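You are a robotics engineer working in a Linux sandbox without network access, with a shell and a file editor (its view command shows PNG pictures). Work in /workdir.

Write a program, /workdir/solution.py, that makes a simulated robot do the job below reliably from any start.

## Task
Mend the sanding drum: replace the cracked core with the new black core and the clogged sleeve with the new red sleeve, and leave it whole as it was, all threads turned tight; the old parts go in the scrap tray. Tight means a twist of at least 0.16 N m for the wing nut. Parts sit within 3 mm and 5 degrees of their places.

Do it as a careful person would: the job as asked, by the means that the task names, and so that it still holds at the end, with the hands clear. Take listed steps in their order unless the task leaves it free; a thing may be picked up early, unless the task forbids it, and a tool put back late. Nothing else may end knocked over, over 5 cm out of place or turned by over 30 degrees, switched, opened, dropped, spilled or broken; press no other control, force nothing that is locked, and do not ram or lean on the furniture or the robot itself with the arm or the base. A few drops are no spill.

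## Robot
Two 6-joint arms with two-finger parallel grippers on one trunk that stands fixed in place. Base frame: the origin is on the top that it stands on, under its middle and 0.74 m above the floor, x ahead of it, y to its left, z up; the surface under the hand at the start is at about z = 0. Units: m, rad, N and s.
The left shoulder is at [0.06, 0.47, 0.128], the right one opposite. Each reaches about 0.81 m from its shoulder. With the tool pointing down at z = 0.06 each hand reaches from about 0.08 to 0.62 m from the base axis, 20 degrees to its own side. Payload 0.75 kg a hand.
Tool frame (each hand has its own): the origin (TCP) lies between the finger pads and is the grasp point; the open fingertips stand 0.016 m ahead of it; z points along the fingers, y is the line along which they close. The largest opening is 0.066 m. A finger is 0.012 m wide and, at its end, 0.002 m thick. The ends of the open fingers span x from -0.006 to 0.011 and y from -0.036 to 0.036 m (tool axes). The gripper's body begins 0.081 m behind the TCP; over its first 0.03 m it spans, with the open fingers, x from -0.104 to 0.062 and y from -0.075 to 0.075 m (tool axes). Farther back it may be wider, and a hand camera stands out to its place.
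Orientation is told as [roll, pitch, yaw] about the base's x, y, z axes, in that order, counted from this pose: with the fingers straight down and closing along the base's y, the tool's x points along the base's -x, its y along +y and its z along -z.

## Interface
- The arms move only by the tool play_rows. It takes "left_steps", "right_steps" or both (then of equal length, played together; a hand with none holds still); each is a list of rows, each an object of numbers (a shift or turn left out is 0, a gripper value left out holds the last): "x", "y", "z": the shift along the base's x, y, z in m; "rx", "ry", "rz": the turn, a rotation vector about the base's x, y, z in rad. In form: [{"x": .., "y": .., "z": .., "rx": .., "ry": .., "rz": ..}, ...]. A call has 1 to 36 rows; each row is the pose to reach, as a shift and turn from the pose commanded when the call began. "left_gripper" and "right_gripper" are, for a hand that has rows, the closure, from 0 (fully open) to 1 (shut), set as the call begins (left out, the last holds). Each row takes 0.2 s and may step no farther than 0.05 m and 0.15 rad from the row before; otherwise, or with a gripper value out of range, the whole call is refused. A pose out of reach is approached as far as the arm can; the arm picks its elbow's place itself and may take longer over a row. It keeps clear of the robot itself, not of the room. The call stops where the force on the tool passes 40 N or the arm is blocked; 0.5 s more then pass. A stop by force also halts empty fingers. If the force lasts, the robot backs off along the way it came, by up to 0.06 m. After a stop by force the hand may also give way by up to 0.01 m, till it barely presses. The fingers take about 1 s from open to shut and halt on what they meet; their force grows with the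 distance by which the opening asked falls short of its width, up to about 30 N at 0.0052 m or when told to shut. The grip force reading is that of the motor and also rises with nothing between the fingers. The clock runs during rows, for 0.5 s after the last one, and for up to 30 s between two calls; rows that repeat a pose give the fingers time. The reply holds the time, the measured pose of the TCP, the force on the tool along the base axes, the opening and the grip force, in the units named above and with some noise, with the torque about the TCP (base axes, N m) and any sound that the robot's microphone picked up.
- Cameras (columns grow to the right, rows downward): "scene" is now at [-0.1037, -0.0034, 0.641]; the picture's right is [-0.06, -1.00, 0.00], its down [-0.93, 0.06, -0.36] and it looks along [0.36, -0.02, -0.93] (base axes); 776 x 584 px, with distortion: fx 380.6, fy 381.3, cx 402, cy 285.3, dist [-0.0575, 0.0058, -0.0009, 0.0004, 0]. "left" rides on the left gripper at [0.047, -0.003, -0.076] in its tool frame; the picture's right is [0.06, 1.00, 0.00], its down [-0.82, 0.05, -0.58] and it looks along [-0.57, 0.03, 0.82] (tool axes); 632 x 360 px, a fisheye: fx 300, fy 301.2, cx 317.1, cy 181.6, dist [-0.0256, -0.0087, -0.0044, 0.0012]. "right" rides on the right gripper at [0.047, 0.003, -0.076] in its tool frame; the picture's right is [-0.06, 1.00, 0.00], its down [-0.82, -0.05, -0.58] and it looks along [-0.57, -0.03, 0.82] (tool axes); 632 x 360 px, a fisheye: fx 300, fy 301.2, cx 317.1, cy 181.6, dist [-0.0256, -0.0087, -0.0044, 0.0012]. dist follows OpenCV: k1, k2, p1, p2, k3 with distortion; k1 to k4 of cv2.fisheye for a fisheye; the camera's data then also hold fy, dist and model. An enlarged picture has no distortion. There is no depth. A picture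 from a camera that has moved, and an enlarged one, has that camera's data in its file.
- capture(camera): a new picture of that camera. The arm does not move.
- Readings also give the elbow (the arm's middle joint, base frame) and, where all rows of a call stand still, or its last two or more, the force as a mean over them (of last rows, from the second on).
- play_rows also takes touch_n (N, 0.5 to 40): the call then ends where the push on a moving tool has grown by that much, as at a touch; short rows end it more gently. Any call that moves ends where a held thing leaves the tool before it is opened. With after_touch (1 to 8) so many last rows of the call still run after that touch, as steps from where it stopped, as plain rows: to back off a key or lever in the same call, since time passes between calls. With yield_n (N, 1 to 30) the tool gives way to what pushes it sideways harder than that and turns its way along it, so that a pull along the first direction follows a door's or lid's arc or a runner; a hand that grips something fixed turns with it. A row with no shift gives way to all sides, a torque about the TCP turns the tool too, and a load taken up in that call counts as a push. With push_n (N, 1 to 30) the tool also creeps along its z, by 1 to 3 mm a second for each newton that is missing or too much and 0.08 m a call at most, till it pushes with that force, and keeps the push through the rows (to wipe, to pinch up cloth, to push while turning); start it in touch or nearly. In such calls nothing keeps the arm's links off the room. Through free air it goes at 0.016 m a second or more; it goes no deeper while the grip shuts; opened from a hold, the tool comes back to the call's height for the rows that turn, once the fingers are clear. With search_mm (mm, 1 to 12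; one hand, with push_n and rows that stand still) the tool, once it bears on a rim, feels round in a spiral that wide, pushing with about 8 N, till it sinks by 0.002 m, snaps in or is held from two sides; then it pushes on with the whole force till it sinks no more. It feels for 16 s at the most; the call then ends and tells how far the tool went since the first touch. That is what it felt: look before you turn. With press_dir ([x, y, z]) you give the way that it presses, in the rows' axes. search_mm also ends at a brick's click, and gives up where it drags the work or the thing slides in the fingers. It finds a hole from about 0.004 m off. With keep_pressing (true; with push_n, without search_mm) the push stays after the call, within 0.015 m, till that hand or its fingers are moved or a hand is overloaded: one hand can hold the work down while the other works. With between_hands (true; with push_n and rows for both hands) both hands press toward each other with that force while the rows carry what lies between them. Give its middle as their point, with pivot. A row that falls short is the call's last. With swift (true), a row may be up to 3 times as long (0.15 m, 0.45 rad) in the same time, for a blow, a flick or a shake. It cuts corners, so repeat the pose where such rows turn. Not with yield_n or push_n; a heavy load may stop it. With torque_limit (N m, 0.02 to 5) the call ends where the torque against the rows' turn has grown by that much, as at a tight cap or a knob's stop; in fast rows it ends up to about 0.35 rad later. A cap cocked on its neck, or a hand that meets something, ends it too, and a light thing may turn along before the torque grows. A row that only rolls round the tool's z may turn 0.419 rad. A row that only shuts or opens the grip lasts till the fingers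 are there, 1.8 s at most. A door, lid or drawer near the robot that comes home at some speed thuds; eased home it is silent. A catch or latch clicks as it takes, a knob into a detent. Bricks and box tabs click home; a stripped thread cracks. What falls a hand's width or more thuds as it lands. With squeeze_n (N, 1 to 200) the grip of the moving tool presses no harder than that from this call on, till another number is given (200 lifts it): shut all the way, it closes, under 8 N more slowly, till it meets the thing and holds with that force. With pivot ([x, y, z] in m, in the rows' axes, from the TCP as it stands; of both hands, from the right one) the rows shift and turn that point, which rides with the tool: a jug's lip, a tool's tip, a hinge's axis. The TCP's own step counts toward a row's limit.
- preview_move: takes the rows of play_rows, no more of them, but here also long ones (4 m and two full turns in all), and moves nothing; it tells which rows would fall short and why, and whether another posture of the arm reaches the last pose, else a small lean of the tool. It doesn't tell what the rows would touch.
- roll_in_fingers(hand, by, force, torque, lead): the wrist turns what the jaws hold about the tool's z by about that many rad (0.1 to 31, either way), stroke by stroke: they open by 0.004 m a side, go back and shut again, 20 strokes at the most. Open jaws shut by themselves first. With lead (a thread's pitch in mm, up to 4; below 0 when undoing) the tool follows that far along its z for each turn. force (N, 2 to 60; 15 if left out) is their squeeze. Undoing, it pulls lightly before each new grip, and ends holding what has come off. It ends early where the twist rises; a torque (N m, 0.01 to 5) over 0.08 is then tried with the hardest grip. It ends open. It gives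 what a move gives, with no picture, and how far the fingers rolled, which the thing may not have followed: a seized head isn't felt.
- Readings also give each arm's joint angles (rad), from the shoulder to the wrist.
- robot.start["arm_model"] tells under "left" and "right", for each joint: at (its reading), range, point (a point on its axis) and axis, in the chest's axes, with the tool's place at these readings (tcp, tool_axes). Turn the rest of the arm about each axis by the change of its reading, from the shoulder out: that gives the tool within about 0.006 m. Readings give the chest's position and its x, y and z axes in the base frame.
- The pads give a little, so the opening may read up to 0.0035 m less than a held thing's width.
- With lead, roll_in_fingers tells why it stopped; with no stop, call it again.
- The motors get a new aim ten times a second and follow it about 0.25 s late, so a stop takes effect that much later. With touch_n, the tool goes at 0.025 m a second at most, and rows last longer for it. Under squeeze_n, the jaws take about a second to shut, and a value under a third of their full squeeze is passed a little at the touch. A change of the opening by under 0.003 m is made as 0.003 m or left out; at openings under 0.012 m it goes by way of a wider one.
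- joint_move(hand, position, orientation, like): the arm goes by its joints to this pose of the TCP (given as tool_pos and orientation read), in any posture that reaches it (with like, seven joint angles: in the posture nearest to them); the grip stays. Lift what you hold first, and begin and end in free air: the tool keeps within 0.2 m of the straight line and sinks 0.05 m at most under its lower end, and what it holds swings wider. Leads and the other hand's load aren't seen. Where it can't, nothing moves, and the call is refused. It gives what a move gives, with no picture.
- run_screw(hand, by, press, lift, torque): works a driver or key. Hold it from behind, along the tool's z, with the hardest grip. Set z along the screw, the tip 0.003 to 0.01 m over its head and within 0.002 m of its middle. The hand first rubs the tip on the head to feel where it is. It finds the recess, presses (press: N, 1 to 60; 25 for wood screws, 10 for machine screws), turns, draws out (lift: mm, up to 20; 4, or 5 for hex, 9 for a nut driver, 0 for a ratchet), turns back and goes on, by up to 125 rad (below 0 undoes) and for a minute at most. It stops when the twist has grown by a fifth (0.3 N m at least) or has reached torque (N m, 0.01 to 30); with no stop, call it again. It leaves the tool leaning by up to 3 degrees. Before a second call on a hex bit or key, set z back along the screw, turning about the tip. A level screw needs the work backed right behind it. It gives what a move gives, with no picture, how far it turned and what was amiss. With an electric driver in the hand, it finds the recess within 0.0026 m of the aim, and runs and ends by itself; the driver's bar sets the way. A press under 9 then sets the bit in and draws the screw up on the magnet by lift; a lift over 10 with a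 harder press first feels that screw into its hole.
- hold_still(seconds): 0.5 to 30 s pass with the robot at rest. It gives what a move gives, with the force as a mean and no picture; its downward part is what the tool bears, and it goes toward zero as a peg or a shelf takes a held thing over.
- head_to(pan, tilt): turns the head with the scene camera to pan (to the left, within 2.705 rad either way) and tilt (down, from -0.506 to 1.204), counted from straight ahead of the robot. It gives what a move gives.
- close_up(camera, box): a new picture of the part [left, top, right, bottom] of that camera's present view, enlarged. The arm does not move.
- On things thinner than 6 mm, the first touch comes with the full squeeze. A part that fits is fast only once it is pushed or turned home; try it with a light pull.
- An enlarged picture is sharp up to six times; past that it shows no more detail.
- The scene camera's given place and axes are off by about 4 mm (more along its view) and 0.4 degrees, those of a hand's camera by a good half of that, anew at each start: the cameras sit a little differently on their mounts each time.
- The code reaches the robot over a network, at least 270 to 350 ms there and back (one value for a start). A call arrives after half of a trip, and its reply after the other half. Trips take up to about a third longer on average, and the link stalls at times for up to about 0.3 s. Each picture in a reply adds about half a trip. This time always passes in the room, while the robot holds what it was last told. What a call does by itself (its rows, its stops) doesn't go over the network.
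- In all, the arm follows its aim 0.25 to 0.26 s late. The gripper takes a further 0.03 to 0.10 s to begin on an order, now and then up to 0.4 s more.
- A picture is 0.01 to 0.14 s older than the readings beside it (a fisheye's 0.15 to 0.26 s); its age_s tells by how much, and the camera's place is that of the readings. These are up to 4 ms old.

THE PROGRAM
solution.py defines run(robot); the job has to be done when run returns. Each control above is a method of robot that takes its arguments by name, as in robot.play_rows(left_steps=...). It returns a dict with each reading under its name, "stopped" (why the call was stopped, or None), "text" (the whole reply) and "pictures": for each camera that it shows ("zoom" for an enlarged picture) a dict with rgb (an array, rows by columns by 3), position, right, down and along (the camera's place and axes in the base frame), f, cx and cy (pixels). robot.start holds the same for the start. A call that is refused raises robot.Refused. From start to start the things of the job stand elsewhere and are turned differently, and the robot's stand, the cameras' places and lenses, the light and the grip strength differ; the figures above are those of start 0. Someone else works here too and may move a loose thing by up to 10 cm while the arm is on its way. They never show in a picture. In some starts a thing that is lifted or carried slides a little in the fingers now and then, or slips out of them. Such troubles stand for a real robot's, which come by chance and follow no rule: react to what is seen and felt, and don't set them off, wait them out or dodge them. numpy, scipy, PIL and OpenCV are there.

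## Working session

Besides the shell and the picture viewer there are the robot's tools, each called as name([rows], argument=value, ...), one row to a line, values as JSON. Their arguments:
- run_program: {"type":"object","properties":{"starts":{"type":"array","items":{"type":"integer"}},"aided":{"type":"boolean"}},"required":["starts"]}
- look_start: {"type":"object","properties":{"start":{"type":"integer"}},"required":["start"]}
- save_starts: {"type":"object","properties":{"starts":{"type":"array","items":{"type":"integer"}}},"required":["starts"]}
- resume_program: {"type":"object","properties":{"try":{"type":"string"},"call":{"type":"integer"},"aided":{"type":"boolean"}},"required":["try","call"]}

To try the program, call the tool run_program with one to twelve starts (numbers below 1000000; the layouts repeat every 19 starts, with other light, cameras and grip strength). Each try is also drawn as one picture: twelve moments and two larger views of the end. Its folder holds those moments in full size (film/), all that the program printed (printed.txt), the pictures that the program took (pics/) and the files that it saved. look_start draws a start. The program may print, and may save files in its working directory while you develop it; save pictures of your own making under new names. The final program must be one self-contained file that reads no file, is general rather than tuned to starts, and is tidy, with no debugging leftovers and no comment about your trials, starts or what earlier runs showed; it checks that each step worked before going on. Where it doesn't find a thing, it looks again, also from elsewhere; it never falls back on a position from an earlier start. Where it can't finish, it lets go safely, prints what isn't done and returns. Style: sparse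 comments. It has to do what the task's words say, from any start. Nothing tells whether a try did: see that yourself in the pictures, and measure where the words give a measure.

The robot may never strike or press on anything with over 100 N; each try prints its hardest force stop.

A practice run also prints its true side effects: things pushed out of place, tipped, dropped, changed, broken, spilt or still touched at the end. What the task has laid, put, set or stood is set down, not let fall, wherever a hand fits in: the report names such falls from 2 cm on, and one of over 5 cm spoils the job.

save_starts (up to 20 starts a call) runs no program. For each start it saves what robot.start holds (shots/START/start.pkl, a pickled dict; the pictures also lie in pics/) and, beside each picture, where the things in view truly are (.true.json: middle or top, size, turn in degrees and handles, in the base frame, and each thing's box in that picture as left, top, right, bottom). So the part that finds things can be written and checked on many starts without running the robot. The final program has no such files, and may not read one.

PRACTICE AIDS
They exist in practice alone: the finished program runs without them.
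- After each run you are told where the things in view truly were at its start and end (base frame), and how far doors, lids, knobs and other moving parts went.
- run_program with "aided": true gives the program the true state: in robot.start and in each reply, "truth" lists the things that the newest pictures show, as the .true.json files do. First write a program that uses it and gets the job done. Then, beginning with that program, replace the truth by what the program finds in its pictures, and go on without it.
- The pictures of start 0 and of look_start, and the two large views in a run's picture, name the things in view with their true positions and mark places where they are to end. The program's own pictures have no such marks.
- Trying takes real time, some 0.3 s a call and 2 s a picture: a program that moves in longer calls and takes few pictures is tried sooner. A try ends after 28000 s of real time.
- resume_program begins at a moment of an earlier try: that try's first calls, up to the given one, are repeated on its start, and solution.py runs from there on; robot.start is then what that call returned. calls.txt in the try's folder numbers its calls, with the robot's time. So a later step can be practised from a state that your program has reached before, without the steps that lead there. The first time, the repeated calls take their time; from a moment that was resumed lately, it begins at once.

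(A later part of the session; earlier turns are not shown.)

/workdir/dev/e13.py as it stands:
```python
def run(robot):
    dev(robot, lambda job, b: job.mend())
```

```bash
cd /workdir; ls; ls dev; ls runs | tail -30; wc -l dev/p*.py dev/dv.py dev/e13.py; cat dev/mk.sh
```

```text
dev
pics
runs
shots
solution.py
start0
a2.pkl
a2.py
a3.py
a4.py
a5.py
ctl0.py
ctl1.py
dv.py
e1.py
e10.py
e11.py
e12.py
e13.py
e2.py
e3.py
e4.py
e5.py
e6.py
e7.py
e8.py
e9.py
fit0.py
kin0.py
lib0.py
mk.sh
mont.py
p1.py
p2.py
p3.py
p4.py
p5.py
plot.py
sf.py
t1.py
t10.py
t11.py
t2.py
t3.py
t4.py
t5.py
t6.py
t7.py
t8.py
t9.py
tl.py
truth.py
tv.py
vis0.py
018_start0
018_start1
018_start10
018_start7
019_start0
019_start1
019_start10
019_start7
020_start0
020_start11
020_start12
020_start13
020_start14
020_start2
020_start3
020_start4
020_start5
020_start6
020_start8
020_start9
021_start11
021_start12
021_start14
021_start15
021_start16
021_start17
021_start2
021_start5
021_start6
021_start9
   83 dev/p1.py
  223 dev/p2.py
  130 dev/p3.py
  157 dev/p4.py
  319 dev/p5.py
   15 dev/plot.py
   65 dev/dv.py
    2 dev/e13.py
  994 total
cd /workdir/dev; cat p1.py p2.py p3.py p4.py p5.py dv.py $1 > ../solution.py; python3 -c "import ast;ast.parse(open('/workdir/solution.py').read())"
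```

```bash
cd /workdir/dev; cat p1.py p2.py
```

```text
import re
from contextlib import suppress

import cv2
import numpy as np
from scipy.optimize import least_squares
from scipy.spatial import cKDTree
from scipy.spatial.transform import Rotation

inv, norm = np.linalg.inv, np.linalg.norm
DOWN = np.diag([-1., 1., -1.])


class Trouble(Exception):
    """A step did not work and cannot be mended."""


class Mishap(Exception):
    """A step went wrong and can be tried again."""


def turn(vector):
    return Rotation.from_rotvec(vector).as_matrix()


def turn_vector(R):
    return Rotation.from_matrix(R).as_rotvec()


def unit(v):
    return v / (norm(v, axis=-1, keepdims=True) + 1e-12)


def pose(p, R=None):
    T = np.eye(4)
    T[:3, 3] = p
    T[:3, :3] = np.eye(3) if R is None else R
    return T


def upright(x, y, z=0., yaw=0.):
    return pose([x, y, z], turn([0, 0, yaw]))


def lifted(T, dz):
    return pose([0, 0, dz]) @ T


def apply(T, points):
    return np.asarray(points) @ T[:3, :3].T + T[:3, 3]


def gap(A, B):
    """Shift and turn that lead from pose A to pose B."""
    return np.r_[B[:3, 3] - A[:3, 3], turn_vector(B[:3, :3] @ A[:3, :3].T)]


def moved(T, step):
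    return pose(T[:3, 3] + step[:3], turn(step[3:]) @ T[:3, :3])


def between(A, B, step, angle):
    g = gap(A, B)
    n = max(1, int(np.ceil(max(norm(g[:3]) / step, norm(g[3:]) / angle))))
    return [moved(A, g * i / n) for i in range(1, n + 1)]


def tool(p, yaw, tilt=0.):
    """Tool pose with the fingers down, leaning by tilt towards the heading yaw."""
    return pose(p, turn([0, 0, yaw]) @ turn([0, -tilt, 0]) @ DOWN)


def heading(T):
    return np.arctan2(-T[0, 1], T[1, 1])


def lean(T):
    return np.arctan2(-T[2, 0], -T[2, 2])


def wrap(angle, period=2 * np.pi):
    return (angle + period / 2) % period - period / 2

COOL, DARK, RED, YELLOW, ANY, STEEL, HIDES = range(7)


def rings(*profile):
    """Points of a turned body, from pairs of radius and height in mm."""
    a = np.linspace(0, 2 * np.pi, 72, endpoint=False)
    return np.vstack([np.c_[r * np.cos(a), r * np.sin(a), np.full(72, z)] for r, z in profile]) / 1000


def slab(length, width, corner, *profile):
    """Points of a rounded rectangle, from pairs of inset and height in mm."""
    points = rings(*[(corner - inset, z) for inset, z in profile])
    return points + np.sign(points) * [length / 2 - corner, width / 2 - corner, 0] / 1000


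def wing(side):
    edge = (9, 2), (13, 4), (22.5, 14), (24, 18.5), (23, 22), (20.5, 23.3), (16.5, 21.5), (9, 14)
    return np.array([[x, side * r, z] for r, z in edge for x in (-2.5, 2.5)]) / 1000


def fingers(width):
    corners = np.array([[8.4, .25, 16.8], [-1.7, .25, 16.8], [8.4, 1.7, 16.8], [-1.7, 1.7, 16.8],
                        [24, .25, -63.2], [-15.4, .25, -63.2], [24, 37.6, -63.2], [-15.4, 37.6, -63.2]]) / 1000
    return [((corners + [0, width / 2, 0]) * [1, side, 1], DARK, 2 + side) for side in (-1, 1)]


# A shape is a list of convex pieces, nearest first: points, look of the edge, group for the coarse search.
CORE = rings((21, 0), (23, 2), (23, 48), (21, 50))
SLEEVE = rings((25.5, 0), (26, .5), (26, 49), (25.5, 49.5))
SHAPES = {
    'wing nut': [(rings((5.25, 14.2)), ANY, 1), (wing(1), ANY, 1), (wing(-1), ANY, 1), (rings((9, 14.2)), ANY, 1),
                 (rings((11.25, 0), (9, 14.2)), ANY, 1)],
    'washer': [(rings((6.5, 12)), ANY, 0), (rings((24.25, 12)), ANY, 1), (rings((25.5, 10.75)), STEEL, 1),
               (rings((24.25, 0), (25.5, 1.25), (25.5, 10.75), (24.25, 12)), HIDES, 0)],
    'clogged sleeve': [(rings((24.2, 49.5)), ANY, 1), (SLEEVE, ANY, 1)],
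    'red sleeve': [(rings((24.2, 49.5)), ANY, 0), (SLEEVE, RED, 1)],
    'cracked core': [(CORE, ANY, 1)],
    'black core': [(CORE, DARK, 1)],
    'tray': [(slab(170, 130, 12, (3, 0), (0, 35)), YELLOW, 1)]}
SEATS = {'wing nut': .136, 'washer': .124, 'clogged sleeve': .074, 'red sleeve': .074, 'cracked core': .074,
         'black core': .074}
TIP = .154
CELL = .0025
GRID = np.moveaxis(np.mgrid[-.15:.6:CELL, -.55:.55:CELL], 0, -1)

# Size, height and colour of the patch that a thing makes on the bench.
PATCHES = {
    'stand': ((.08, .12), .008, lambda light, red, yellow: (red + yellow < -.13) & (light > -.9) & (light < .05)),
    'tray': ((.17, .13), .018, lambda light, red, yellow: (yellow > .28) & (red < .25)),
    'black core': ((.046, .046), .025, lambda light, red, yellow: (light < -1) & (red < .2)),
    'red sleeve': ((.052, .052), .025, lambda light, red, yellow: red > .3)}


def is_bench(light, red, yellow):
    return (light > -.75) & (red + yellow > -.11) & (red + yellow < .28)


def stand_shape(stack):
    """The stand with these parts on it, lowest first."""
    top = 1000 * max([.074] + [SEATS[name] + SHAPES[name][-1][0][:, 2].max() for name in stack])
    pieces = [] if 'wing nut' in stack else [(rings((4, 154.5)), ANY, 0), (rings((4, 154.5), (5, 153.5), (5, top)), HIDES, 0)]
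    shown = [name for name in stack if name != 'wing nut'][-1:]
    for name in reversed(stack):
        pieces += [(points + [0, 0, SEATS[name]], cue if name in shown else HIDES, 2 * group)
                   for points, cue, group in SHAPES[name]]
    return pieces + [(rings((26, 62), (26.5, 62.7), (26.5, 73.3), (26, 74)), COOL, 0 if stack else 2),
                     (slab(54, 54, 4, (0, 8), (0, 48)), HIDES, 0),
                     (slab(80, 120, 1.5, (.7, 0), (0, 1), (0, 7), (.7, 8)), COOL, 1)]


def sample(image, spots):
    flat = spots.astype(np.float32).reshape(len(spots), -1, 2)
    return cv2.remap(image, flat, None, cv2.INTER_LINEAR, borderMode=cv2.BORDER_REPLICATE).reshape(*spots.shape[:-1], -1)


class Shot:
    """A picture, and the fitting of shapes to its edges."""

    def __init__(self, picture, correction=np.eye(4)):
        axes = Rotation.from_matrix(np.array([picture[k] for k in ('right', 'down', 'along')]).T).as_matrix()
        self.T = correction @ pose(picture['position'], axes)
        self.K = np.array([[picture['f'], 0, picture['cx']], [0, picture.get('fy', picture['f']), picture['cy']], [0, 0, 1]])
        rgb = cv2.undistort(picture['rgb'], self.K, np.array(picture.get('dist', np.zeros(5)), float))
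        self.image = cv2.GaussianBlur(rgb.astype(np.float32), (0, 0), .7)
        r, g, b = np.log(cv2.GaussianBlur(self.image, (0, 0), .8) + 12).transpose(2, 0, 1)
        light = (r + g + b) / 3
        self.cues = np.stack([4 * (b - r), -1.5 * light, 3 * (r - g), 3 * (g - b), 5 * light, 4 * (b - r)])
        self.covers = []

    def project(self, points):
        local = (points - self.T[:3, 3]) @ self.T[:3, :3]
        return local[..., :2] / np.maximum(local[..., 2:], 1e-3) * self.K.diagonal()[:2] + self.K[:2, 2]

    def hull(self, points):
        points = points[cv2.convexHull(self.project(points).astype(np.float32), returnPoints=False)[:, 0]]
        points = np.vstack([points, points[:1]])
        spots = self.project(points)
        return points, spots, unit(np.diff(spots, axis=0))[:, ::-1] * [1, -1]

    def cover(self, shape, T):
        self.covers += [self.hull(apply(T, piece[0])) for piece in shape]

    def shows(self, spots, covers, margin=3):
        seen = ((spots > 5) & (spots < np.array(self.image.shape[1::-1]) - 6)).all(-1)
        for _, corners, normals in covers:
            seen &= (spots @ normals.T - (corners[:-1] * normals).sum(1)).max(-1) > margin
        return seen

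    def outline(self, shape, T):
        """Points on the visible edges, with their outward normals in the picture, cues and groups."""
        covers, found = list(self.covers), []
        for points, cue, group in shape:
            corners, spots, normals = hull = self.hull(apply(T, points))
            run = np.r_[0, np.cumsum(norm(np.diff(spots, axis=0), axis=1))]
            at = np.linspace(0, run[-1], int(np.clip(run[-1] / 5, 40, 300)), endpoint=False)
            points = np.c_[[np.interp(at, run, c) for c in corners.T]].T
            keep = self.shows(self.project(points), covers) & (cue != HIDES)
            side = np.searchsorted(run, at[keep], 'right') - 1
            found.append((points[keep], normals[side], np.full(len(side), cue), np.full(len(side), group)))
            covers.append(hull)
        return [np.concatenate(column) for column in zip(*found)]

    def read_cues(self, spots, cues, blur=0):
        values = np.zeros(spots.shape[:-1])
        for cue in set(cues):
            image = cv2.GaussianBlur(self.cues[cue], (0, 0), blur) if blur else self.cues[cue]
            values[cues == cue] = sample(image, spots[cues == cue])[..., 0]
        return values

    def best_shift(self, spots, normals, cues, reach):
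        """The shift in the picture that lays these edges best, and its score."""
        step = max(1.5, reach / 25)
        line = np.arange(-reach, reach + step / 2, step) if reach else np.zeros(1)
        shifts = np.stack(np.meshgrid(line, line), -1).reshape(-1, 2)
        few = slice(None, None, 1 + len(spots) // 120)
        spots, across, cues = spots[few, None] + shifts, (step + 1) * normals[few, None], cues[few]
        along = across[..., ::-1] * [1, -1]
        a, b, c, d = self.read_cues(np.stack([spots - across, spots + across, spots - along, spots + along], 1),
                                    cues, step / 2).transpose(1, 0, 2)
        score = (np.where(cues[:, None] == ANY, abs(a - b), a - b) - abs(c - d)).clip(-.2, .6).mean(0)
        return shifts[score.argmax()], score.max()

    def edges(self, spots, normals, cues, span):
        """How far along its normal each edge lies, and whether one was found."""
        t = np.arange(-span - 4, span + 4.1, .5)
        line = spots[:, None] + t[:, None] * normals[:, None]
        along = normals[:, None, ::-1] * [1.5, -1.5]
        colour = sum(sample(self.image, line + k * along) for k in (-1, 0, 1)) / 3
        slope = norm(colour[:, 2:] - colour[:, :-2], axis=2)[:, 6:-6]
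        cue = self.read_cues(line, cues)
        fits = np.where(cues[:, None] >= ANY, 1, (cue[:, :-16] + cue[:, 3:-13] - cue[:, 13:-3] - cue[:, 16:]).clip(0, 2) / 2)
        t, peak = t[8:-8], (slope[:, 1:-1] >= slope[:, :-2]) & (slope[:, 1:-1] >= slope[:, 2:])
        score = np.sqrt(slope[:, 1:-1]) * fits * peak * np.exp(-(t / span) ** 2)
        i, k = np.arange(len(spots)), score.argmax(1)
        a, b, c = slope[i, k], slope[i, k + 1], slope[i, k + 2]
        return t[k] + .25 * (a - c) / np.minimum(a - 2 * b + c, -1e-6), peak[i, k] & (fits[i, k] > .15) & (b > 3)

    def fit(self, shape, guess, spread, reach=0):
        """The pose of a shape near the guess, and the share of its edges that the picture bears out."""
        T, prior = guess, np.diag(1 / np.array(spread) ** 2)
        coarse = [(reach, 6), (max(10, reach / 3), 6), (max(6, reach / 12), 5)] if reach else [(0, 8)]
        for stage, (reach, span) in enumerate(coarse + [(0, 5), (0, 3), (0, 2), (0, 2)]):
            points, normals, cues, groups = self.outline(shape, T)
            if (groups > 0).sum() < 12:
                return guess, 0.
            spots, shifts = self.project(points), np.zeros((len(points), 2))
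            for group in set(groups) - {0} if reach else ():
                mine = groups == group if stage else groups > 0
                shifts[mine] = self.best_shift(spots[mine], normals[mine], cues[mine], reach)[0]
            offset, found = self.edges(spots + shifts, normals, cues, span)
            found &= (groups > 0) | (not reach)
            axes = guess[:3, :3].T
            motions = [*axes, *[np.cross(axis, points - T[:3, 3]) for axis in axes]]
            J = np.array([((self.project(points + 1e-5 * m) - spots) * normals).sum(1) for m in motions]).T / 1e-5
            back = (gap(T, guess).reshape(2, 3) @ axes.T).ravel()
            miss, offset = offset, offset + (shifts * normals).sum(1)
            for scale in np.geomspace(span, max(.6, span / 4), 5):
                weight = found / (1 + (miss / scale) ** 2) ** 2 / (2 * max(1, span / 3)) ** 2
                x = np.linalg.solve((J.T * weight) @ J + prior, (J.T * weight) @ offset + prior @ back)
                miss = offset - J @ x
            T = moved(T, (x.reshape(2, 3) @ axes).ravel())
        good = found & (abs(miss) < 1.5)
        return T, min(good[groups == group].mean() for group in set(groups) - {0})

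    def chart(self, height):
        """The level at this height seen from above: light, red and yellow against the bench's, and what is in view."""
        spots = self.project(np.dstack([GRID, np.full(GRID.shape[:2], height)]))
        seen = self.shows(spots, self.covers)
        r, g, b = np.log(sample(self.image, spots) + 12).transpose(2, 0, 1)
        tints = np.array([(r + g + b) / 3, r - g, g - b])
        bench = seen & (tints[0] > 4.5) & (tints[1] + tints[2] > .15) & (tints[2] < .5)
        return *(tints - (np.median(tints[:, bench], 1)[:, None, None] if bench.any() else 0)), seen

    def candidates(self, name):
        """Places where a patch of the thing's colour and size has bare bench around it, best first."""
        size, height, colour = PATCHES[name]
        light, red, yellow, seen = self.chart(height)
        mask, other = colour(light, red, yellow), ~is_bench(light, red, yellow)
        yaws = np.arange(0, np.pi, np.pi / 18) if size[0] != size[1] else [0.]
        half = int((norm(size) / 2 + .03) / CELL)
        cells = np.moveaxis(np.mgrid[-half:half + 1, -half:half + 1], 0, -1) * CELL
        scores = []
        for yaw in yaws:
            out = (abs(cells @ turn([0, 0, yaw])[:2, :2]) - np.array(size) / 2).max(-1)
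            inner, band = out < 0, (out > .012) & (out < .028)
            hits, area, clutter, around = [cv2.filter2D((m & seen).astype(np.float32), -1, k / k.sum(), borderType=0)
                                           for m, k in ((mask, inner), (seen, inner), (other, band), (seen, band))]
            scores.append(hits / (area + .1) * (1 - 1.6 * clutter / (around + .05)))
        score, which = np.max(scores, 0), np.argmax(scores, 0)
        for _ in range(8):
            at = np.unravel_index(score.argmax(), score.shape)
            if score[at] > .08:
                yield upright(*GRID[at], 0, yaws[which[at]])
            score[norm(GRID - GRID[at], axis=2) < min(size)] = 0

    def find(self, name, shape):
        for guess in self.candidates(name):
            T, share = self.fit(shape, guess, [.01, .01, 1e-4, 1e-4, 1e-4, .1], .012 * self.K[0, 0] / self.T[2, 3])
            if share > (.5 if name == 'tray' else .7):
                return T
        return None
```

```bash
cd /workdir/dev; cat p3.py p4.py
```

```text
class Chain:
    """Kinematics of one arm."""

    def __init__(self, start, side):
        model = start['arm_model'][side]
        chest = pose(start['chest position'], np.array(start['chest axes']).T)
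        self.used = [i for i, a in enumerate(model['axis']) if norm(a) > .5]
        self.zero = np.array(model['at'])[self.used]
        self.limits = np.array(model['range'])[self.used]
        self.points = apply(chest, model['point'])[self.used]
        self.axes = unit(np.array(model['axis'])[self.used] @ chest[:3, :3].T)
        self.tip = chest @ pose(model['tcp'], Rotation.from_matrix(np.array(model['tool_axes']).T).as_matrix())

    def forward(self, q):
        T, axes, points = np.eye(4), [], []
        for E, a, p in zip(turn(self.axes * (q - self.zero)[:, None]), self.axes, self.points):
            axes.append(T[:3, :3] @ a)
            points.append(apply(T, p))
            T = T @ pose(p - E @ p, E)
        T = T @ self.tip
        return T, np.vstack([np.cross(axes, T[:3, 3] - points).T, np.array(axes).T])

    def solve(self, T, q):
        q = np.array(q, float)
        for _ in range(30):
            now, J = self.forward(q)
            e = gap(now, T)
            if abs(e).max() < 1e-5:
                break
            d = np.linalg.solve(J.T @ J + 1e-5 * np.eye(6), J.T @ e)
            q += d * min(1, .4 / abs(d).max())
        return q


class Arm:
    """One arm, steered in true coordinates through its sag, friction and joint offsets."""

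    def __init__(self, robot, side):
        self.robot, self.side, self.reply = robot, side, robot.start
        self.chain = Chain(robot.start, side)
        self.command, self.adrift = self.read(), True
        self.offsets = np.zeros(6)
        self.bias = np.zeros((2, 6))

    def reading(self, name):
        return np.array(self.reply[f'{self.side}_{name}'])

    def read(self):
        return pose(self.reading('tool_pos'), Rotation.from_euler('xyz', self.reading('orientation')).as_matrix() @ DOWN)

    def joints(self):
        return self.chain.solve(self.read(), self.reading('joint angles')[self.chain.used])

    def where(self):
        return self.chain.forward(self.joints() + self.offsets)[0]

    def trail(self, q, sense):
        """How far each joint's command has to lead it when it turns in this sense."""
        lever = self.chain.forward(q)[1][2]
        forth = np.array([.0025, -.002, -.0015, .003, .003 + .07 * lever[4], .003]) + self.bias[0]
        back = np.array([-.0025, .07 * lever[1], -.013, -.003, -.003 + .07 * lever[4], -.003]) + self.bias[1]
        return (forth + back) / 2 + sense * (forth - back) / 2

    def play(self, poses, grip=None, **options):
        """Sends the poses as rows; returns why the robot stopped, if it did."""
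        if grip is not None:
            options[f'{self.side}_gripper'] = float(grip)
        for i in range(0, len(poses), 36):
            part = poses[i:i + 36]
            rows = [dict(zip(('x', 'y', 'z', 'rx', 'ry', 'rz'), map(float, gap(self.command, T)))) for T in part]
            self.reply = self.robot.play_rows(**{f'{self.side}_steps': rows}, **options)
            stop = self.reply['stopped']
            if stop:
                self.command, self.adrift = self.command_after(stop, [self.command] + part), True
                return stop
            self.command = part[-1]
        return None

    def command_after(self, stop, poses):
        row = re.search(r'row (\d+)', stop)
        if not row or 'line' not in stop:
            return self.read()
        last, way = poses[min(int(row[1]), len(poses) - 1)], unit(gap(poses[1], poses[-1])[:3])
        return pose(way * (way @ gap(last, self.read())[:3])) @ last

    def move(self, *goals, step=.03, learn=True, **options):
        here, q = self.where(), self.joints() + self.offsets
        poses, sense, rest = [self.command], np.zeros(6), q
        for goal in goals:
            for T in between(here, goal, step, .12):
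                q = self.chain.solve(T, q)
                sense, rest = np.where(abs(q - rest) > .001, [np.sign(q - rest), q], [sense, rest])
                aim = self.chain.forward(q - self.offsets + self.trail(q, sense))[0]
                poses += between(poses[-1], aim, .049, .148)
            here = goal
        stop = self.play(poses[1:] + poses[-1:], **options)
        self.note(q, sense, stop, learn, goals[-1])
        if learn and not stop:
            miss = np.clip(q - self.offsets - self.joints(), -.015, .015) * (sense != 0)
            self.bias += miss * (.375 + .125 * np.outer([1, -1], sense))
        return stop

    def settle(self, goal, within=.001, tries=5):
        for _ in range(tries):
            self.move(goal)
            miss = gap(self.where(), goal)
            if norm(miss[:2]) < within and abs(miss[2]) < 1.5 * within:
                break

    def anchor(self):
        """A short move by the joints fixes the commanded pose anew."""
        T = lifted(self.read(), .012)
        angles = Rotation.from_matrix(T[:3, :3] @ DOWN).as_euler('xyz')
        with suppress(self.robot.Refused):
            self.reply = self.robot.joint_move(hand=self.side, position=T[:3, 3].tolist(), orientation=angles.tolist(),
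                                               like=self.reading('joint angles').tolist())
            self.command, self.adrift = T, False
            self.bias *= 0

    def grip(self, closure, **options):
        self.play([self.command], grip=closure, **options)
        return float(self.reading('grip_width'))

    def roll(self, angle, pace=.41, **options):
        """Turns the hand about its own axis, anticlockwise from above for a positive angle."""
        way = np.r_[0, 0, 0, -angle * self.command[:3, 2]]
        n = int(np.ceil(abs(angle) / pace))
        return self.play([moved(self.command, way * i / n) for i in range(n + 1)], **options)

NARROW, WIDE = [187, 0, 447, 260], [67, 0, 567, 360]
EYE, SIGHT = np.array([.047, 0, -.076]), np.array([-.34, 0, .94])
PAD = np.array([.003, 0, .009])
TRAVEL = .205
TILTS = (0, .2, .35, .5, .62, .75)
NUT_FREE = .145
FORK, SWING = .52, 1.92
# Opening on the part, height of the pads' middle over its foot, squeeze.
GRIPS = {'wing nut': (.0467, .012, 20), 'washer': (.0504, .0105, 15), 'clogged sleeve': (.0508, .024, 8),
         'red sleeve': (.0498, .023, 10), 'cracked core': (.045, .024, 15), 'black core': (.0435, .023, 15)}
# Boxes round the open hand in its own axes: lowest and highest corner.
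HULL = np.array([[[-4 - .15 * d, -35 - .42 * d, 16 - d], [10 + .2 * d, 35 + .42 * d, 26 - d]] for d in range(10, 101, 10)]
                + [[[28, -25, -90], [65, 25, -62]], [[-104, -75, -300], [62, 75, -81]]]) / 1000
# The robot's own parts on the bench: the leaning post of its head, and the foot of an arm.
POST = np.vstack([rings((42, z)) - [z / 6000, 0, 0] for z in range(50, 400, 25)])[::4]
FOOT = rings((110, 20), (75, 80), (60, 160))[::2]


def viewing(point, yaw, tilt, distance):
    return tool(point, yaw, tilt) @ pose(-EYE - distance * SIGHT)


def gripping(name, T, yaw, tilt):
    return tool(T[:3, 3] + [0, 0, GRIPS[name][1]], yaw, tilt) @ pose(-PAD)


def aloft(T):
    return lifted(T, max(0, TRAVEL - T[2, 3]))


def cloud(shape, T):
    points = np.vstack([np.linspace(p, np.roll(p, 1, 0), 20).reshape(-1, 3) for p, _, _ in shape])
    return np.unique((apply(T, points) / .005).round(), axis=0) * .005


def clearance(T, points):
    out = abs(apply(inv(T), points)[:, None] - HULL.mean(1)) - np.diff(HULL, axis=1)[:, 0] / 2
    return (norm(out.clip(0), axis=2) + out.max(2).clip(max=0)).min()


class Hand(Arm):
    """An arm with its camera, and what it holds."""

    def __init__(self, robot, side):
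        super().__init__(robot, side)
        self.mount, self.views = np.eye(4), []
        self.stand = self.load = self.held = None
        self.resting = False

    def azimuth(self, point):
        return np.arctan2(*(point - self.chain.points[0])[1::-1])

    def twist(self, T):
        return wrap(heading(T) - self.azimuth(T[:3, 3]))

    def reaches(self, T):
        chain = self.chain
        waist = chain.zero[0] + chain.axes[0, 2] * wrap(self.azimuth(T[:3, 3]) - self.azimuth(chain.tip[:3, 3]))
        q = chain.solve(T, [waist, 0, 1.4, 0, 1.5, 0])
        inside = (q > chain.limits[:, 0] + .15).all() and (q < chain.limits[:, 1] - .15).all()
        return inside and q[2] > .62 and norm(gap(chain.forward(q)[0], T)) < .001

    def go(self, *goals, **options):
        self.resting = False
        stop = self.move(*goals, **options)
        if self.load and not self.holds():
            self.load = None
            raise Mishap('the part has left the fingers')
        if stop:
            raise Mishap(f'the {self.side} arm was stopped')

    def lower(self, goal):
        """Goes down in short stages; returns whether the way was free."""
        for T in between(self.where(), goal, .014, 1):
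            self.go(T, step=.005, learn=False)
            if gap(T, self.where())[2] > .006:
                return False
        return True

    def enclose(self, goal):
        self.travel(lifted(goal, .05))
        self.go(lifted(goal, .04))
        if not self.lower(goal):
            raise Mishap('the fingers came down on something')
        self.settle(goal)

    def swing(self, spot, twist, pace=.41, **options):
        """Rolls the hand over this spot to this twist; returns whether it met resistance."""
        for _ in range(5):
            stop = self.roll(twist - self.twist(self.where()), pace, **options)
            if not stop or 'left the tool' not in stop:
                break
            self.move(pose(spot, self.where()[:3, :3]), learn=False)
        return bool(stop)

    def holds(self):
        return abs(self.reading('grip_width') - GRIPS[self.load][0]) < .005

    def rise(self):
        if self.where()[2, 3] < TRAVEL - .01:
            self.go(aloft(self.where()), step=.015)
        if not self.load and self.reading('grip_width') < .064:
            self.grip(0)
        if self.adrift:
            self.anchor()

    def travel(self, goal):
        if norm(gap(self.where(), goal)[:2]) < .04 and abs(self.twist(goal) - self.twist(self.where())) < .5:
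            return self.go(goal, step=.015)
        self.rise()
        ends = self.where(), aloft(goal)
        middle = (ends[0][:3, 3] + ends[1][:3, 3]) / 2
        twist, tilt = np.mean([(self.twist(T), lean(T)) for T in ends], 0)
        self.go(tool(middle, self.azimuth(middle) + twist, tilt), ends[1], goal)

    def rest(self):
        if not self.resting:
            self.travel(tool([.3, self.chain.points[0, 1], .32], 0))
            self.resting = True

    def shot(self, box=NARROW):
        picture = self.robot.close_up(camera=self.side, box=box)['pictures']['zoom']
        return Shot(picture, self.where() @ self.mount @ inv(self.read()))

    def look(self, box=NARROW):
        shot = self.shot(box)
        shot.cover(fingers(self.reading('grip_width')), self.where())
        return shot

    def sight_fingers(self):
        """Finds where the camera truly sits on the hand."""
        T, share = self.shot().fit(fingers(self.reading('grip_width')), self.where(), [.003] * 3 + [.004] * 3, 40)
        if share > .6:
            self.mount = inv(T) @ self.where() @ self.mount
        return share > .6

    def learn(self, stand, anchor):
        """Fits the joints' offsets to all views of the stand."""
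        self.views.append((self.joints(), inv(self.where()) @ stand @ pose([0, 0, .1])))

        def errors(x):
            misses = [gap(upright(*x[6:8], .1, x[8]), self.chain.forward(q + x[:6])[0] @ seen) for q, seen in self.views]
            return np.r_[np.ravel(misses / np.repeat([.001, .005], 3)), x[:6] / [.02, .02, .02, .04, .04, .06],
                         (x[6:8] - anchor[:2, 3]) / .006]

        start = np.r_[self.offsets, stand[:2, 3], heading(stand)]
        self.offsets = least_squares(errors, start, x_scale=.01, loss='soft_l1', f_scale=2).x[:6]
        self.keep_stand(self.where() @ self.views[-1][1] @ pose([0, 0, -.1]))

    def keep_stand(self, T):
        self.stand = upright(*(apply(T, [0, 0, .14]) - [0, 0, .14]), heading(T))

    def release(self):
        self.load = None
        self.grip(max(0, .85 - self.reading('grip_width') / .066), squeeze_n=200)
```

```bash
cd /workdir/dev; cat p5.py
```

```text
class Job:
    def __init__(self, robot):
        self.robot = robot
        self.hands = [Hand(robot, 'left'), Hand(robot, 'right')]
        self.stack = ['cracked core', 'clogged sleeve', 'washer', 'wing nut']
        self.nut = upright(0, 0, SEATS['wing nut'])
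        self.places = {}
        self.clutter = np.zeros((0, 3))
        self.scene_error = np.eye(4)

    def shape(self, name):
        return stand_shape(self.stack) if name == 'stand' else SHAPES[name]

    def scene(self):
        return Shot(self.robot.capture(camera='scene')['pictures']['scene'], self.scene_error)

    def clear_view(self, but=None):
        for hand in self.hands:
            if hand is not but:
                hand.rest()

    def survey(self):
        self.clear_view()
        self.robot.head_to(pan=0., tilt=1.1)
        shot = self.scene()
        for name in ('stand', 'tray', 'red sleeve', 'black core'):
            T = shot.find(name, self.shape(name))
            if T is None:
                raise Trouble(f'the {name} was not found')
            self.places[name] = T
            shot.cover(self.shape(name), T)
        *tints, seen = shot.chart(0.)
        strange = cv2.morphologyEx((seen & ~is_bench(*tints) & (tints[0] > -.9)).astype(np.uint8), cv2.MORPH_OPEN, np.ones((5, 5)))
        strange = cv2.morphologyEx(strange, cv2.MORPH_CLOSE, np.ones((9, 9)))
        heights = np.minimum(1.6 * CELL * strange.cumsum(0) + .02, .3)
        rim = (strange > cv2.erode(strange, np.ones((3, 3)))) | (strange > 0) & (np.indices(strange.shape) % 6 == 0).all(0)
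        feet = [FOOT + [*hand.chain.points[0, :2], 0] for hand in self.hands]
        self.clutter = np.vstack([np.c_[GRID[rim], heights[rim]], POST, *feet])

    def obstacles(self, near, *skip):
        points = np.vstack([self.clutter] + [cloud(self.shape(n), T) for n, T in self.places.items() if n not in skip])
        return np.vstack([points[norm(points[:, :2] - near[:2], axis=1) < .3], [0, 0, -1]])

    def best_yaw(self, hand, spot, tilt, poses, skip, along=None):
        """The roomiest heading in which the hand reaches all poses; along leaves it only two."""
        azimuth, points = hand.azimuth(spot), self.obstacles(spot, *skip)
        twists = np.arange(-2.25, 2.3, .25) if along is None else wrap(along - azimuth + np.array([0, np.pi]))
        options = []
        for twist in twists[abs(twists) < 2.7]:
            room = min(clearance(T, points) for T in poses(azimuth + twist))
            if room > .003:
                options.append(((.002 + .01 * tilt) * abs(twist) - min(room, .02), azimuth + twist))
        return next((yaw for _, yaw in sorted(options) if all(map(hand.reaches, poses(yaw)))), None)

    def stand_view(self, hand, yaw, tilt, distance=.22):
        stand = self.places['stand'] if hand.stand is None else hand.stand
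        return viewing(stand[:3, 3] + [0, 0, .07], yaw, tilt, distance)

    def yaw_at_stand(self, hand, name, tilt, along=None):
        def poses(yaw):
            grip = gripping(name, lifted(self.places['stand'], SEATS[name]), yaw, tilt)
            above = aloft(grip) if name in self.stack else self.aside(aloft(grip), tilt)
            return [grip, above, self.stand_view(hand, yaw, tilt)]
        return self.best_yaw(hand, self.places['stand'][:3, 3], tilt, poses, ['stand', name], along)

    def yaw_at(self, hand, name, T, tilt, along=None):
        def poses(yaw):
            grip = gripping(name, T, yaw, tilt)
            return [grip, aloft(grip), self.part_view(name, T, yaw, tilt, .18)]
        return self.best_yaw(hand, T[:3, 3], tilt, poses, [name], along)

    @staticmethod
    def aside(T, tilt):
        """The pose from which the camera sees the spindle past a held part."""
        return upright(*(.01 if tilt else .028) * np.array([np.cos(heading(T)), np.sin(heading(T))])) @ T

    @staticmethod
    def part_view(name, T, yaw, tilt, distance):
        return viewing(T[:3, 3] + [0, 0, GRIPS[name][1]], yaw, tilt, distance)

    def see_stand(self, hand, yaw, tilt, distance=.22):
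        """Looks at the stand; returns the pose of the topmost part on it, in the stand's axes, if it is there."""
        self.clear_view(but=hand)
        hand.travel(self.stand_view(hand, yaw, tilt, distance))
        shot, first = hand.look(), hand.stand is None
        guess, spread, reach = (self.places['stand'], (.02, .06), 150) if first else (hand.stand, (.005, .02), 50)
        stand, share = shot.fit(stand_shape(self.stack), guess, np.repeat(spread, 3), reach)
        if share < .45:
            raise Mishap('the stand was not recognised')
        if 'wing nut' in self.stack:
            self.nut = inv(stand) @ self.see_nut(shot, stand @ self.nut)
        hand.learn(stand, self.places['stand'])

    @staticmethod
    def see_nut(shot, T):
        shape, guesses = SHAPES['wing nut'], []
        for yaw in np.arange(0, np.pi, np.pi / 24):
            guess = T @ upright(0, 0, 0, yaw)
            points, normals, cues, _ = shot.outline(shape, guess)
            guesses.append((shot.best_shift(shot.project(points), normals, cues, 0)[1], yaw))
        fits = [shot.fit(shape, T @ upright(0, 0, 0, yaw), [.0005, .0005, .005, .01, .01, .1]) for _, yaw in sorted(guesses)[-3:]]
        return max(fits, key=lambda f: f[1])[0]

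    def calibrate(self):
        spot = self.places['stand'][:3, 3]
        for hand in self.hands:
            hand.release()
            if not hand.sight_fingers():
                raise Trouble('the fingertips were not recognised')
            for twist, distance in (0, .27), (-1.2, .22), (1.2, .22), (0, .22):
                views = [(hand.azimuth(spot) + twist * (.4 if tilt else 1), tilt, distance) for tilt in TILTS]
                view = next((v for v in views if hand.reaches(aloft(self.stand_view(hand, *v)))), None)
                if view:
                    self.see_stand(hand, *view)
        error = upright(*np.mean([hand.stand[:2, 3] for hand in self.hands], 0) - spot[:2])
        self.scene_error = error @ self.scene_error
        self.places = {name: error @ T for name, T in self.places.items()}
        self.clutter = apply(error, self.clutter)

    def nearest_first(self, spot):
        return sorted(self.hands, key=lambda hand: norm(spot - hand.chain.points[0]))

    def strokes(self, sense, paces, **options):
        """Pushes the wings round by half turns, the fingers between them; returns the hand and whether they resisted."""
        spot = self.places['stand'][:3, 3]
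        hand = self.nearest_first(spot)[0]
        azimuth = hand.azimuth(spot)
        tilt = next((t for t in (0, .1, .2) if hand.reaches(tool(spot + [0, 0, TRAVEL], azimuth, t))), None)
        if tilt is None:
            raise Trouble('the wing nut is out of reach')
        self.see_stand(hand, azimuth, tilt)
        twist = wrap(heading(hand.stand @ self.nut) + np.pi / 2 - azimuth + sense * .35, np.pi) - sense * .35
        goal = tool(hand.stand[:3, 3] + [0, 0, .151], azimuth, tilt) @ upright(0, 0, -PAD[2], -twist)
        hand.enclose(goal)
        for i, pace in enumerate(paces):
            if i:
                hand.swing(goal[:3, 3], -sense * SWING, grip=0)
            if hand.swing(goal[:3, 3], sense * SWING, pace, grip=FORK, **options):
                return hand, True
        return hand, False

    def loosen(self, count):
        hand, stuck = self.strokes(1, [.41] * count)
        hand.grip(0)
        if stuck:
            raise Mishap('the wing nut does not turn')
        self.nut[2, 3] = NUT_FREE

    def tighten(self):
        hand, bears = self.strokes(-1, [.3] * 11 + [.04] * 6, torque_limit=.15)
        if not bears:
            raise Mishap('the wing nut did not come to bear')
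        for _ in range(30):
            hand.roll(-.02)
            if hand.reading('torque')[2] > .35:
                break
        else:
            raise Mishap('the wing nut is not tight')
        hand.roll(.3)
        hand.grip(0)
        self.nut[2, 3] = SEATS['wing nut']

    def parking_spots(self, name):
        stand = self.places['stand'][:3, 3]
        spots = GRID[::8, ::8].reshape(-1, 2)
        spots = spots[(norm(spots - stand[:2], axis=1) < .24) & (spots[:, 0] > .08)]
        room = cKDTree(self.obstacles(stand, name)[:, :2]).query(spots)[0]
        shoulder = self.nearest_first(stand)[0].chain.points[0, :2]
        merit = np.minimum(room, .085) - .1 * norm(spots - stand[:2], axis=1) - .4 * norm(spots - shoulder, axis=1).clip(.45)
        return [upright(*spots[i]) for i in np.argsort(-merit) if room[i] > .045 and not self.in_tray(spots[i], -.03)][:12]

    def in_tray(self, spot, margin):
        return (abs(apply(inv(self.places['tray']), [*spot, 0])[:2]) < np.array([.08, .06]) - margin).all()

    def tray_spots(self, hand, name):
        spots = [self.places['tray'] @ pose([x, 0, .004]) for x in (-.036, .036)]
        spots.sort(key=lambda T: -norm(T[:3, 3] - hand.chain.points[0]))
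        others = [T[:2, 3] for n, T in self.places.items() if n in GRIPS and n != name]
        return [T for T in spots if all(norm(T[:2, 3] - p) > .058 for p in others)]

    def plan_drop(self, hand, name, target, tilt):
        """Where the part is to go and how it is to be turned, if this hand can take it there."""
        if target == 'stand':
            options = [(self.places['stand'], self.yaw_at_stand(hand, name, tilt))]
        else:
            spots = self.tray_spots(hand, name) if target == 'tray' else self.parking_spots(name)
            options = ((T, self.yaw_at(hand, name, T, tilt)) for T in spots)
        return next((upright(*T[:3, 3], yaw) for T, yaw in options if yaw is not None), None)

    def plan(self, name, target):
        T = self.places['stand'] @ self.nut if name in self.stack else self.places[name]
        along = heading(T) if name == 'wing nut' else None
        for tilt in TILTS:
            for hand in self.nearest_first(T[:3, 3]):
                yaw = self.yaw_at_stand(hand, name, tilt, along) if name in self.stack else self.yaw_at(hand, name, T, tilt, along)
                if yaw is not None and self.plan_drop(hand, name, target, tilt) is not None:
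                    return hand, yaw, tilt
        raise Trouble(f'no hand can take the {name} to the {target}')

    def see_part(self, hand, name, yaw, tilt):
        """Looks at a loose part until two looks agree on where it is."""
        self.clear_view(but=hand)
        for distance in .18, .145, .145, .145:
            before = self.places[name]
            hand.travel(self.part_view(name, before, yaw, tilt, distance))
            T, share = hand.look().fit(SHAPES[name], before, [.015, .015, .004, .01, .01, .15], 100)
            if share < .5:
                raise Mishap(f'the {name} is not where it was')
            self.places[name] = upright(*T[:3, 3], heading(T))
            if distance < .15 and norm(gap(before, T)[:2]) < .004:
                return self.places[name]
        raise Mishap(f'the {name} does not keep still')

    def pick(self, hand, name, yaw, tilt):
        mounted = name in self.stack
        if mounted:
            self.see_stand(hand, yaw, tilt)
            T = hand.stand @ (self.nut if name == 'wing nut' else pose([0, 0, SEATS[name]]))
        else:
            T = self.see_part(hand, name, yaw, tilt)
        if name == 'wing nut':
            yaw += wrap(heading(T) - yaw, np.pi)
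        grip = gripping(name, T, yaw, tilt)
        hand.enclose(grip)
        hand.grip(1, squeeze_n=GRIPS[name][2])
        hand.load, hand.held = name, inv(hand.where()) @ upright(*T[:3, 3], yaw)
        if not hand.holds():
            raise Mishap(f'the fingers missed the {name}')
        hand.go(aloft(grip), step=.008)
        if mounted:
            self.stack.remove(name)
        else:
            del self.places[name]

    def set_down(self, hand, target, tilt):
        name = hand.load
        for _ in range(4):
            place = self.plan_drop(hand, name, target, tilt)
            if place is None:
                raise Mishap(f'there is no room for the {name}')
            goal = place @ inv(hand.held)
            hand.travel(lifted(goal, .06))
            if target != 'tray':
                break
            before, shot = self.places['tray'], hand.look(WIDE)
            shot.cover(SHAPES[name], hand.where() @ hand.held)
            tray, share = shot.fit(SHAPES['tray'], before, [.015, .015, .002, .005, .005, .1], 60)
            if share < .4:
                raise Mishap('the tray is not where it was')
            self.places['tray'] = upright(*tray[:3, 3], heading(tray))
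            if norm(gap(before, tray)[:2]) < .006:
                break
        hand.go(lifted(goal, .05))
        hand.lower(lifted(goal, -.003))
        if gap(goal, hand.where())[2] > .008:
            raise Mishap(f'the {name} did not come down')
        self.places[name] = place
        hand.release()
        hand.rise()

    def see_held(self, hand, shot):
        squash = [1.025, .97, 1] if hand.load == 'black core' else 1
        shape = [(points * squash, *rest) for points, *rest in SHAPES[hand.load]]
        T, share = shot.fit(shape, hand.where() @ hand.held, [.004, .002, .006, .01, .15, .05], 60)
        if share < .4:
            raise Mishap(f'the {hand.load} was not recognised in the fingers')
        hand.held = inv(hand.where()) @ T
        shot.cover(shape, T)

    def thread_on(self, hand, tilt):
        name = hand.load
        yaw = heading(self.plan_drop(hand, name, 'stand', tilt))
        entry = SEATS['washer'] if name == 'red sleeve' else TIP
        seat = NUT_FREE if name == 'wing nut' else SEATS[name]

        def at(height):
            return upright(*hand.stand[:2, 3], hand.stand[2, 3] + height, yaw) @ inv(hand.held)

        def height():
            return (hand.where() @ hand.held)[2, 3] - hand.stand[2, 3]

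        for _ in range(4):
            hand.travel(self.aside(at(TIP + .02), tilt))
            shot = hand.look()
            self.see_held(hand, shot)
            stand, share = shot.fit(stand_shape(self.stack), hand.stand, np.repeat([.002, .003], 3))
            hand.keep_stand(stand)
            hand.go(at(TIP + .014), at(entry + .014), step=.008)
            hand.settle(at(entry + .006), .0007)
            hand.go(at(max(entry - .011, seat - .004)), step=.003, learn=False)
            if height() < entry - .005:
                hand.lower(at(seat - .004))
                if height() < seat + .004:
                    hand.release()
                    self.stack.append(name)
                    self.nut = upright(0, 0, NUT_FREE, yaw - heading(hand.stand))
                    return hand.rise()
            hand.go(at(TIP + .02), step=.008)
        raise Mishap(f'the {name} does not go on')

    def carry(self, name, target):
        hand, yaw, tilt = self.plan(name, target)
        self.pick(hand, name, yaw, tilt)
        if target == 'stand':
            self.thread_on(hand, tilt)
        else:
            self.set_down(hand, target, tilt)

    def mend(self):
        self.survey()
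        self.calibrate()
        self.loosen(15)
        for name, target in (('wing nut', 'bench'), ('washer', 'bench'), ('clogged sleeve', 'tray'), ('cracked core', 'tray'),
                             ('black core', 'stand'), ('red sleeve', 'stand'), ('washer', 'stand'), ('wing nut', 'stand')):
            self.carry(name, target)
        self.tighten()
        self.clear_view()
```

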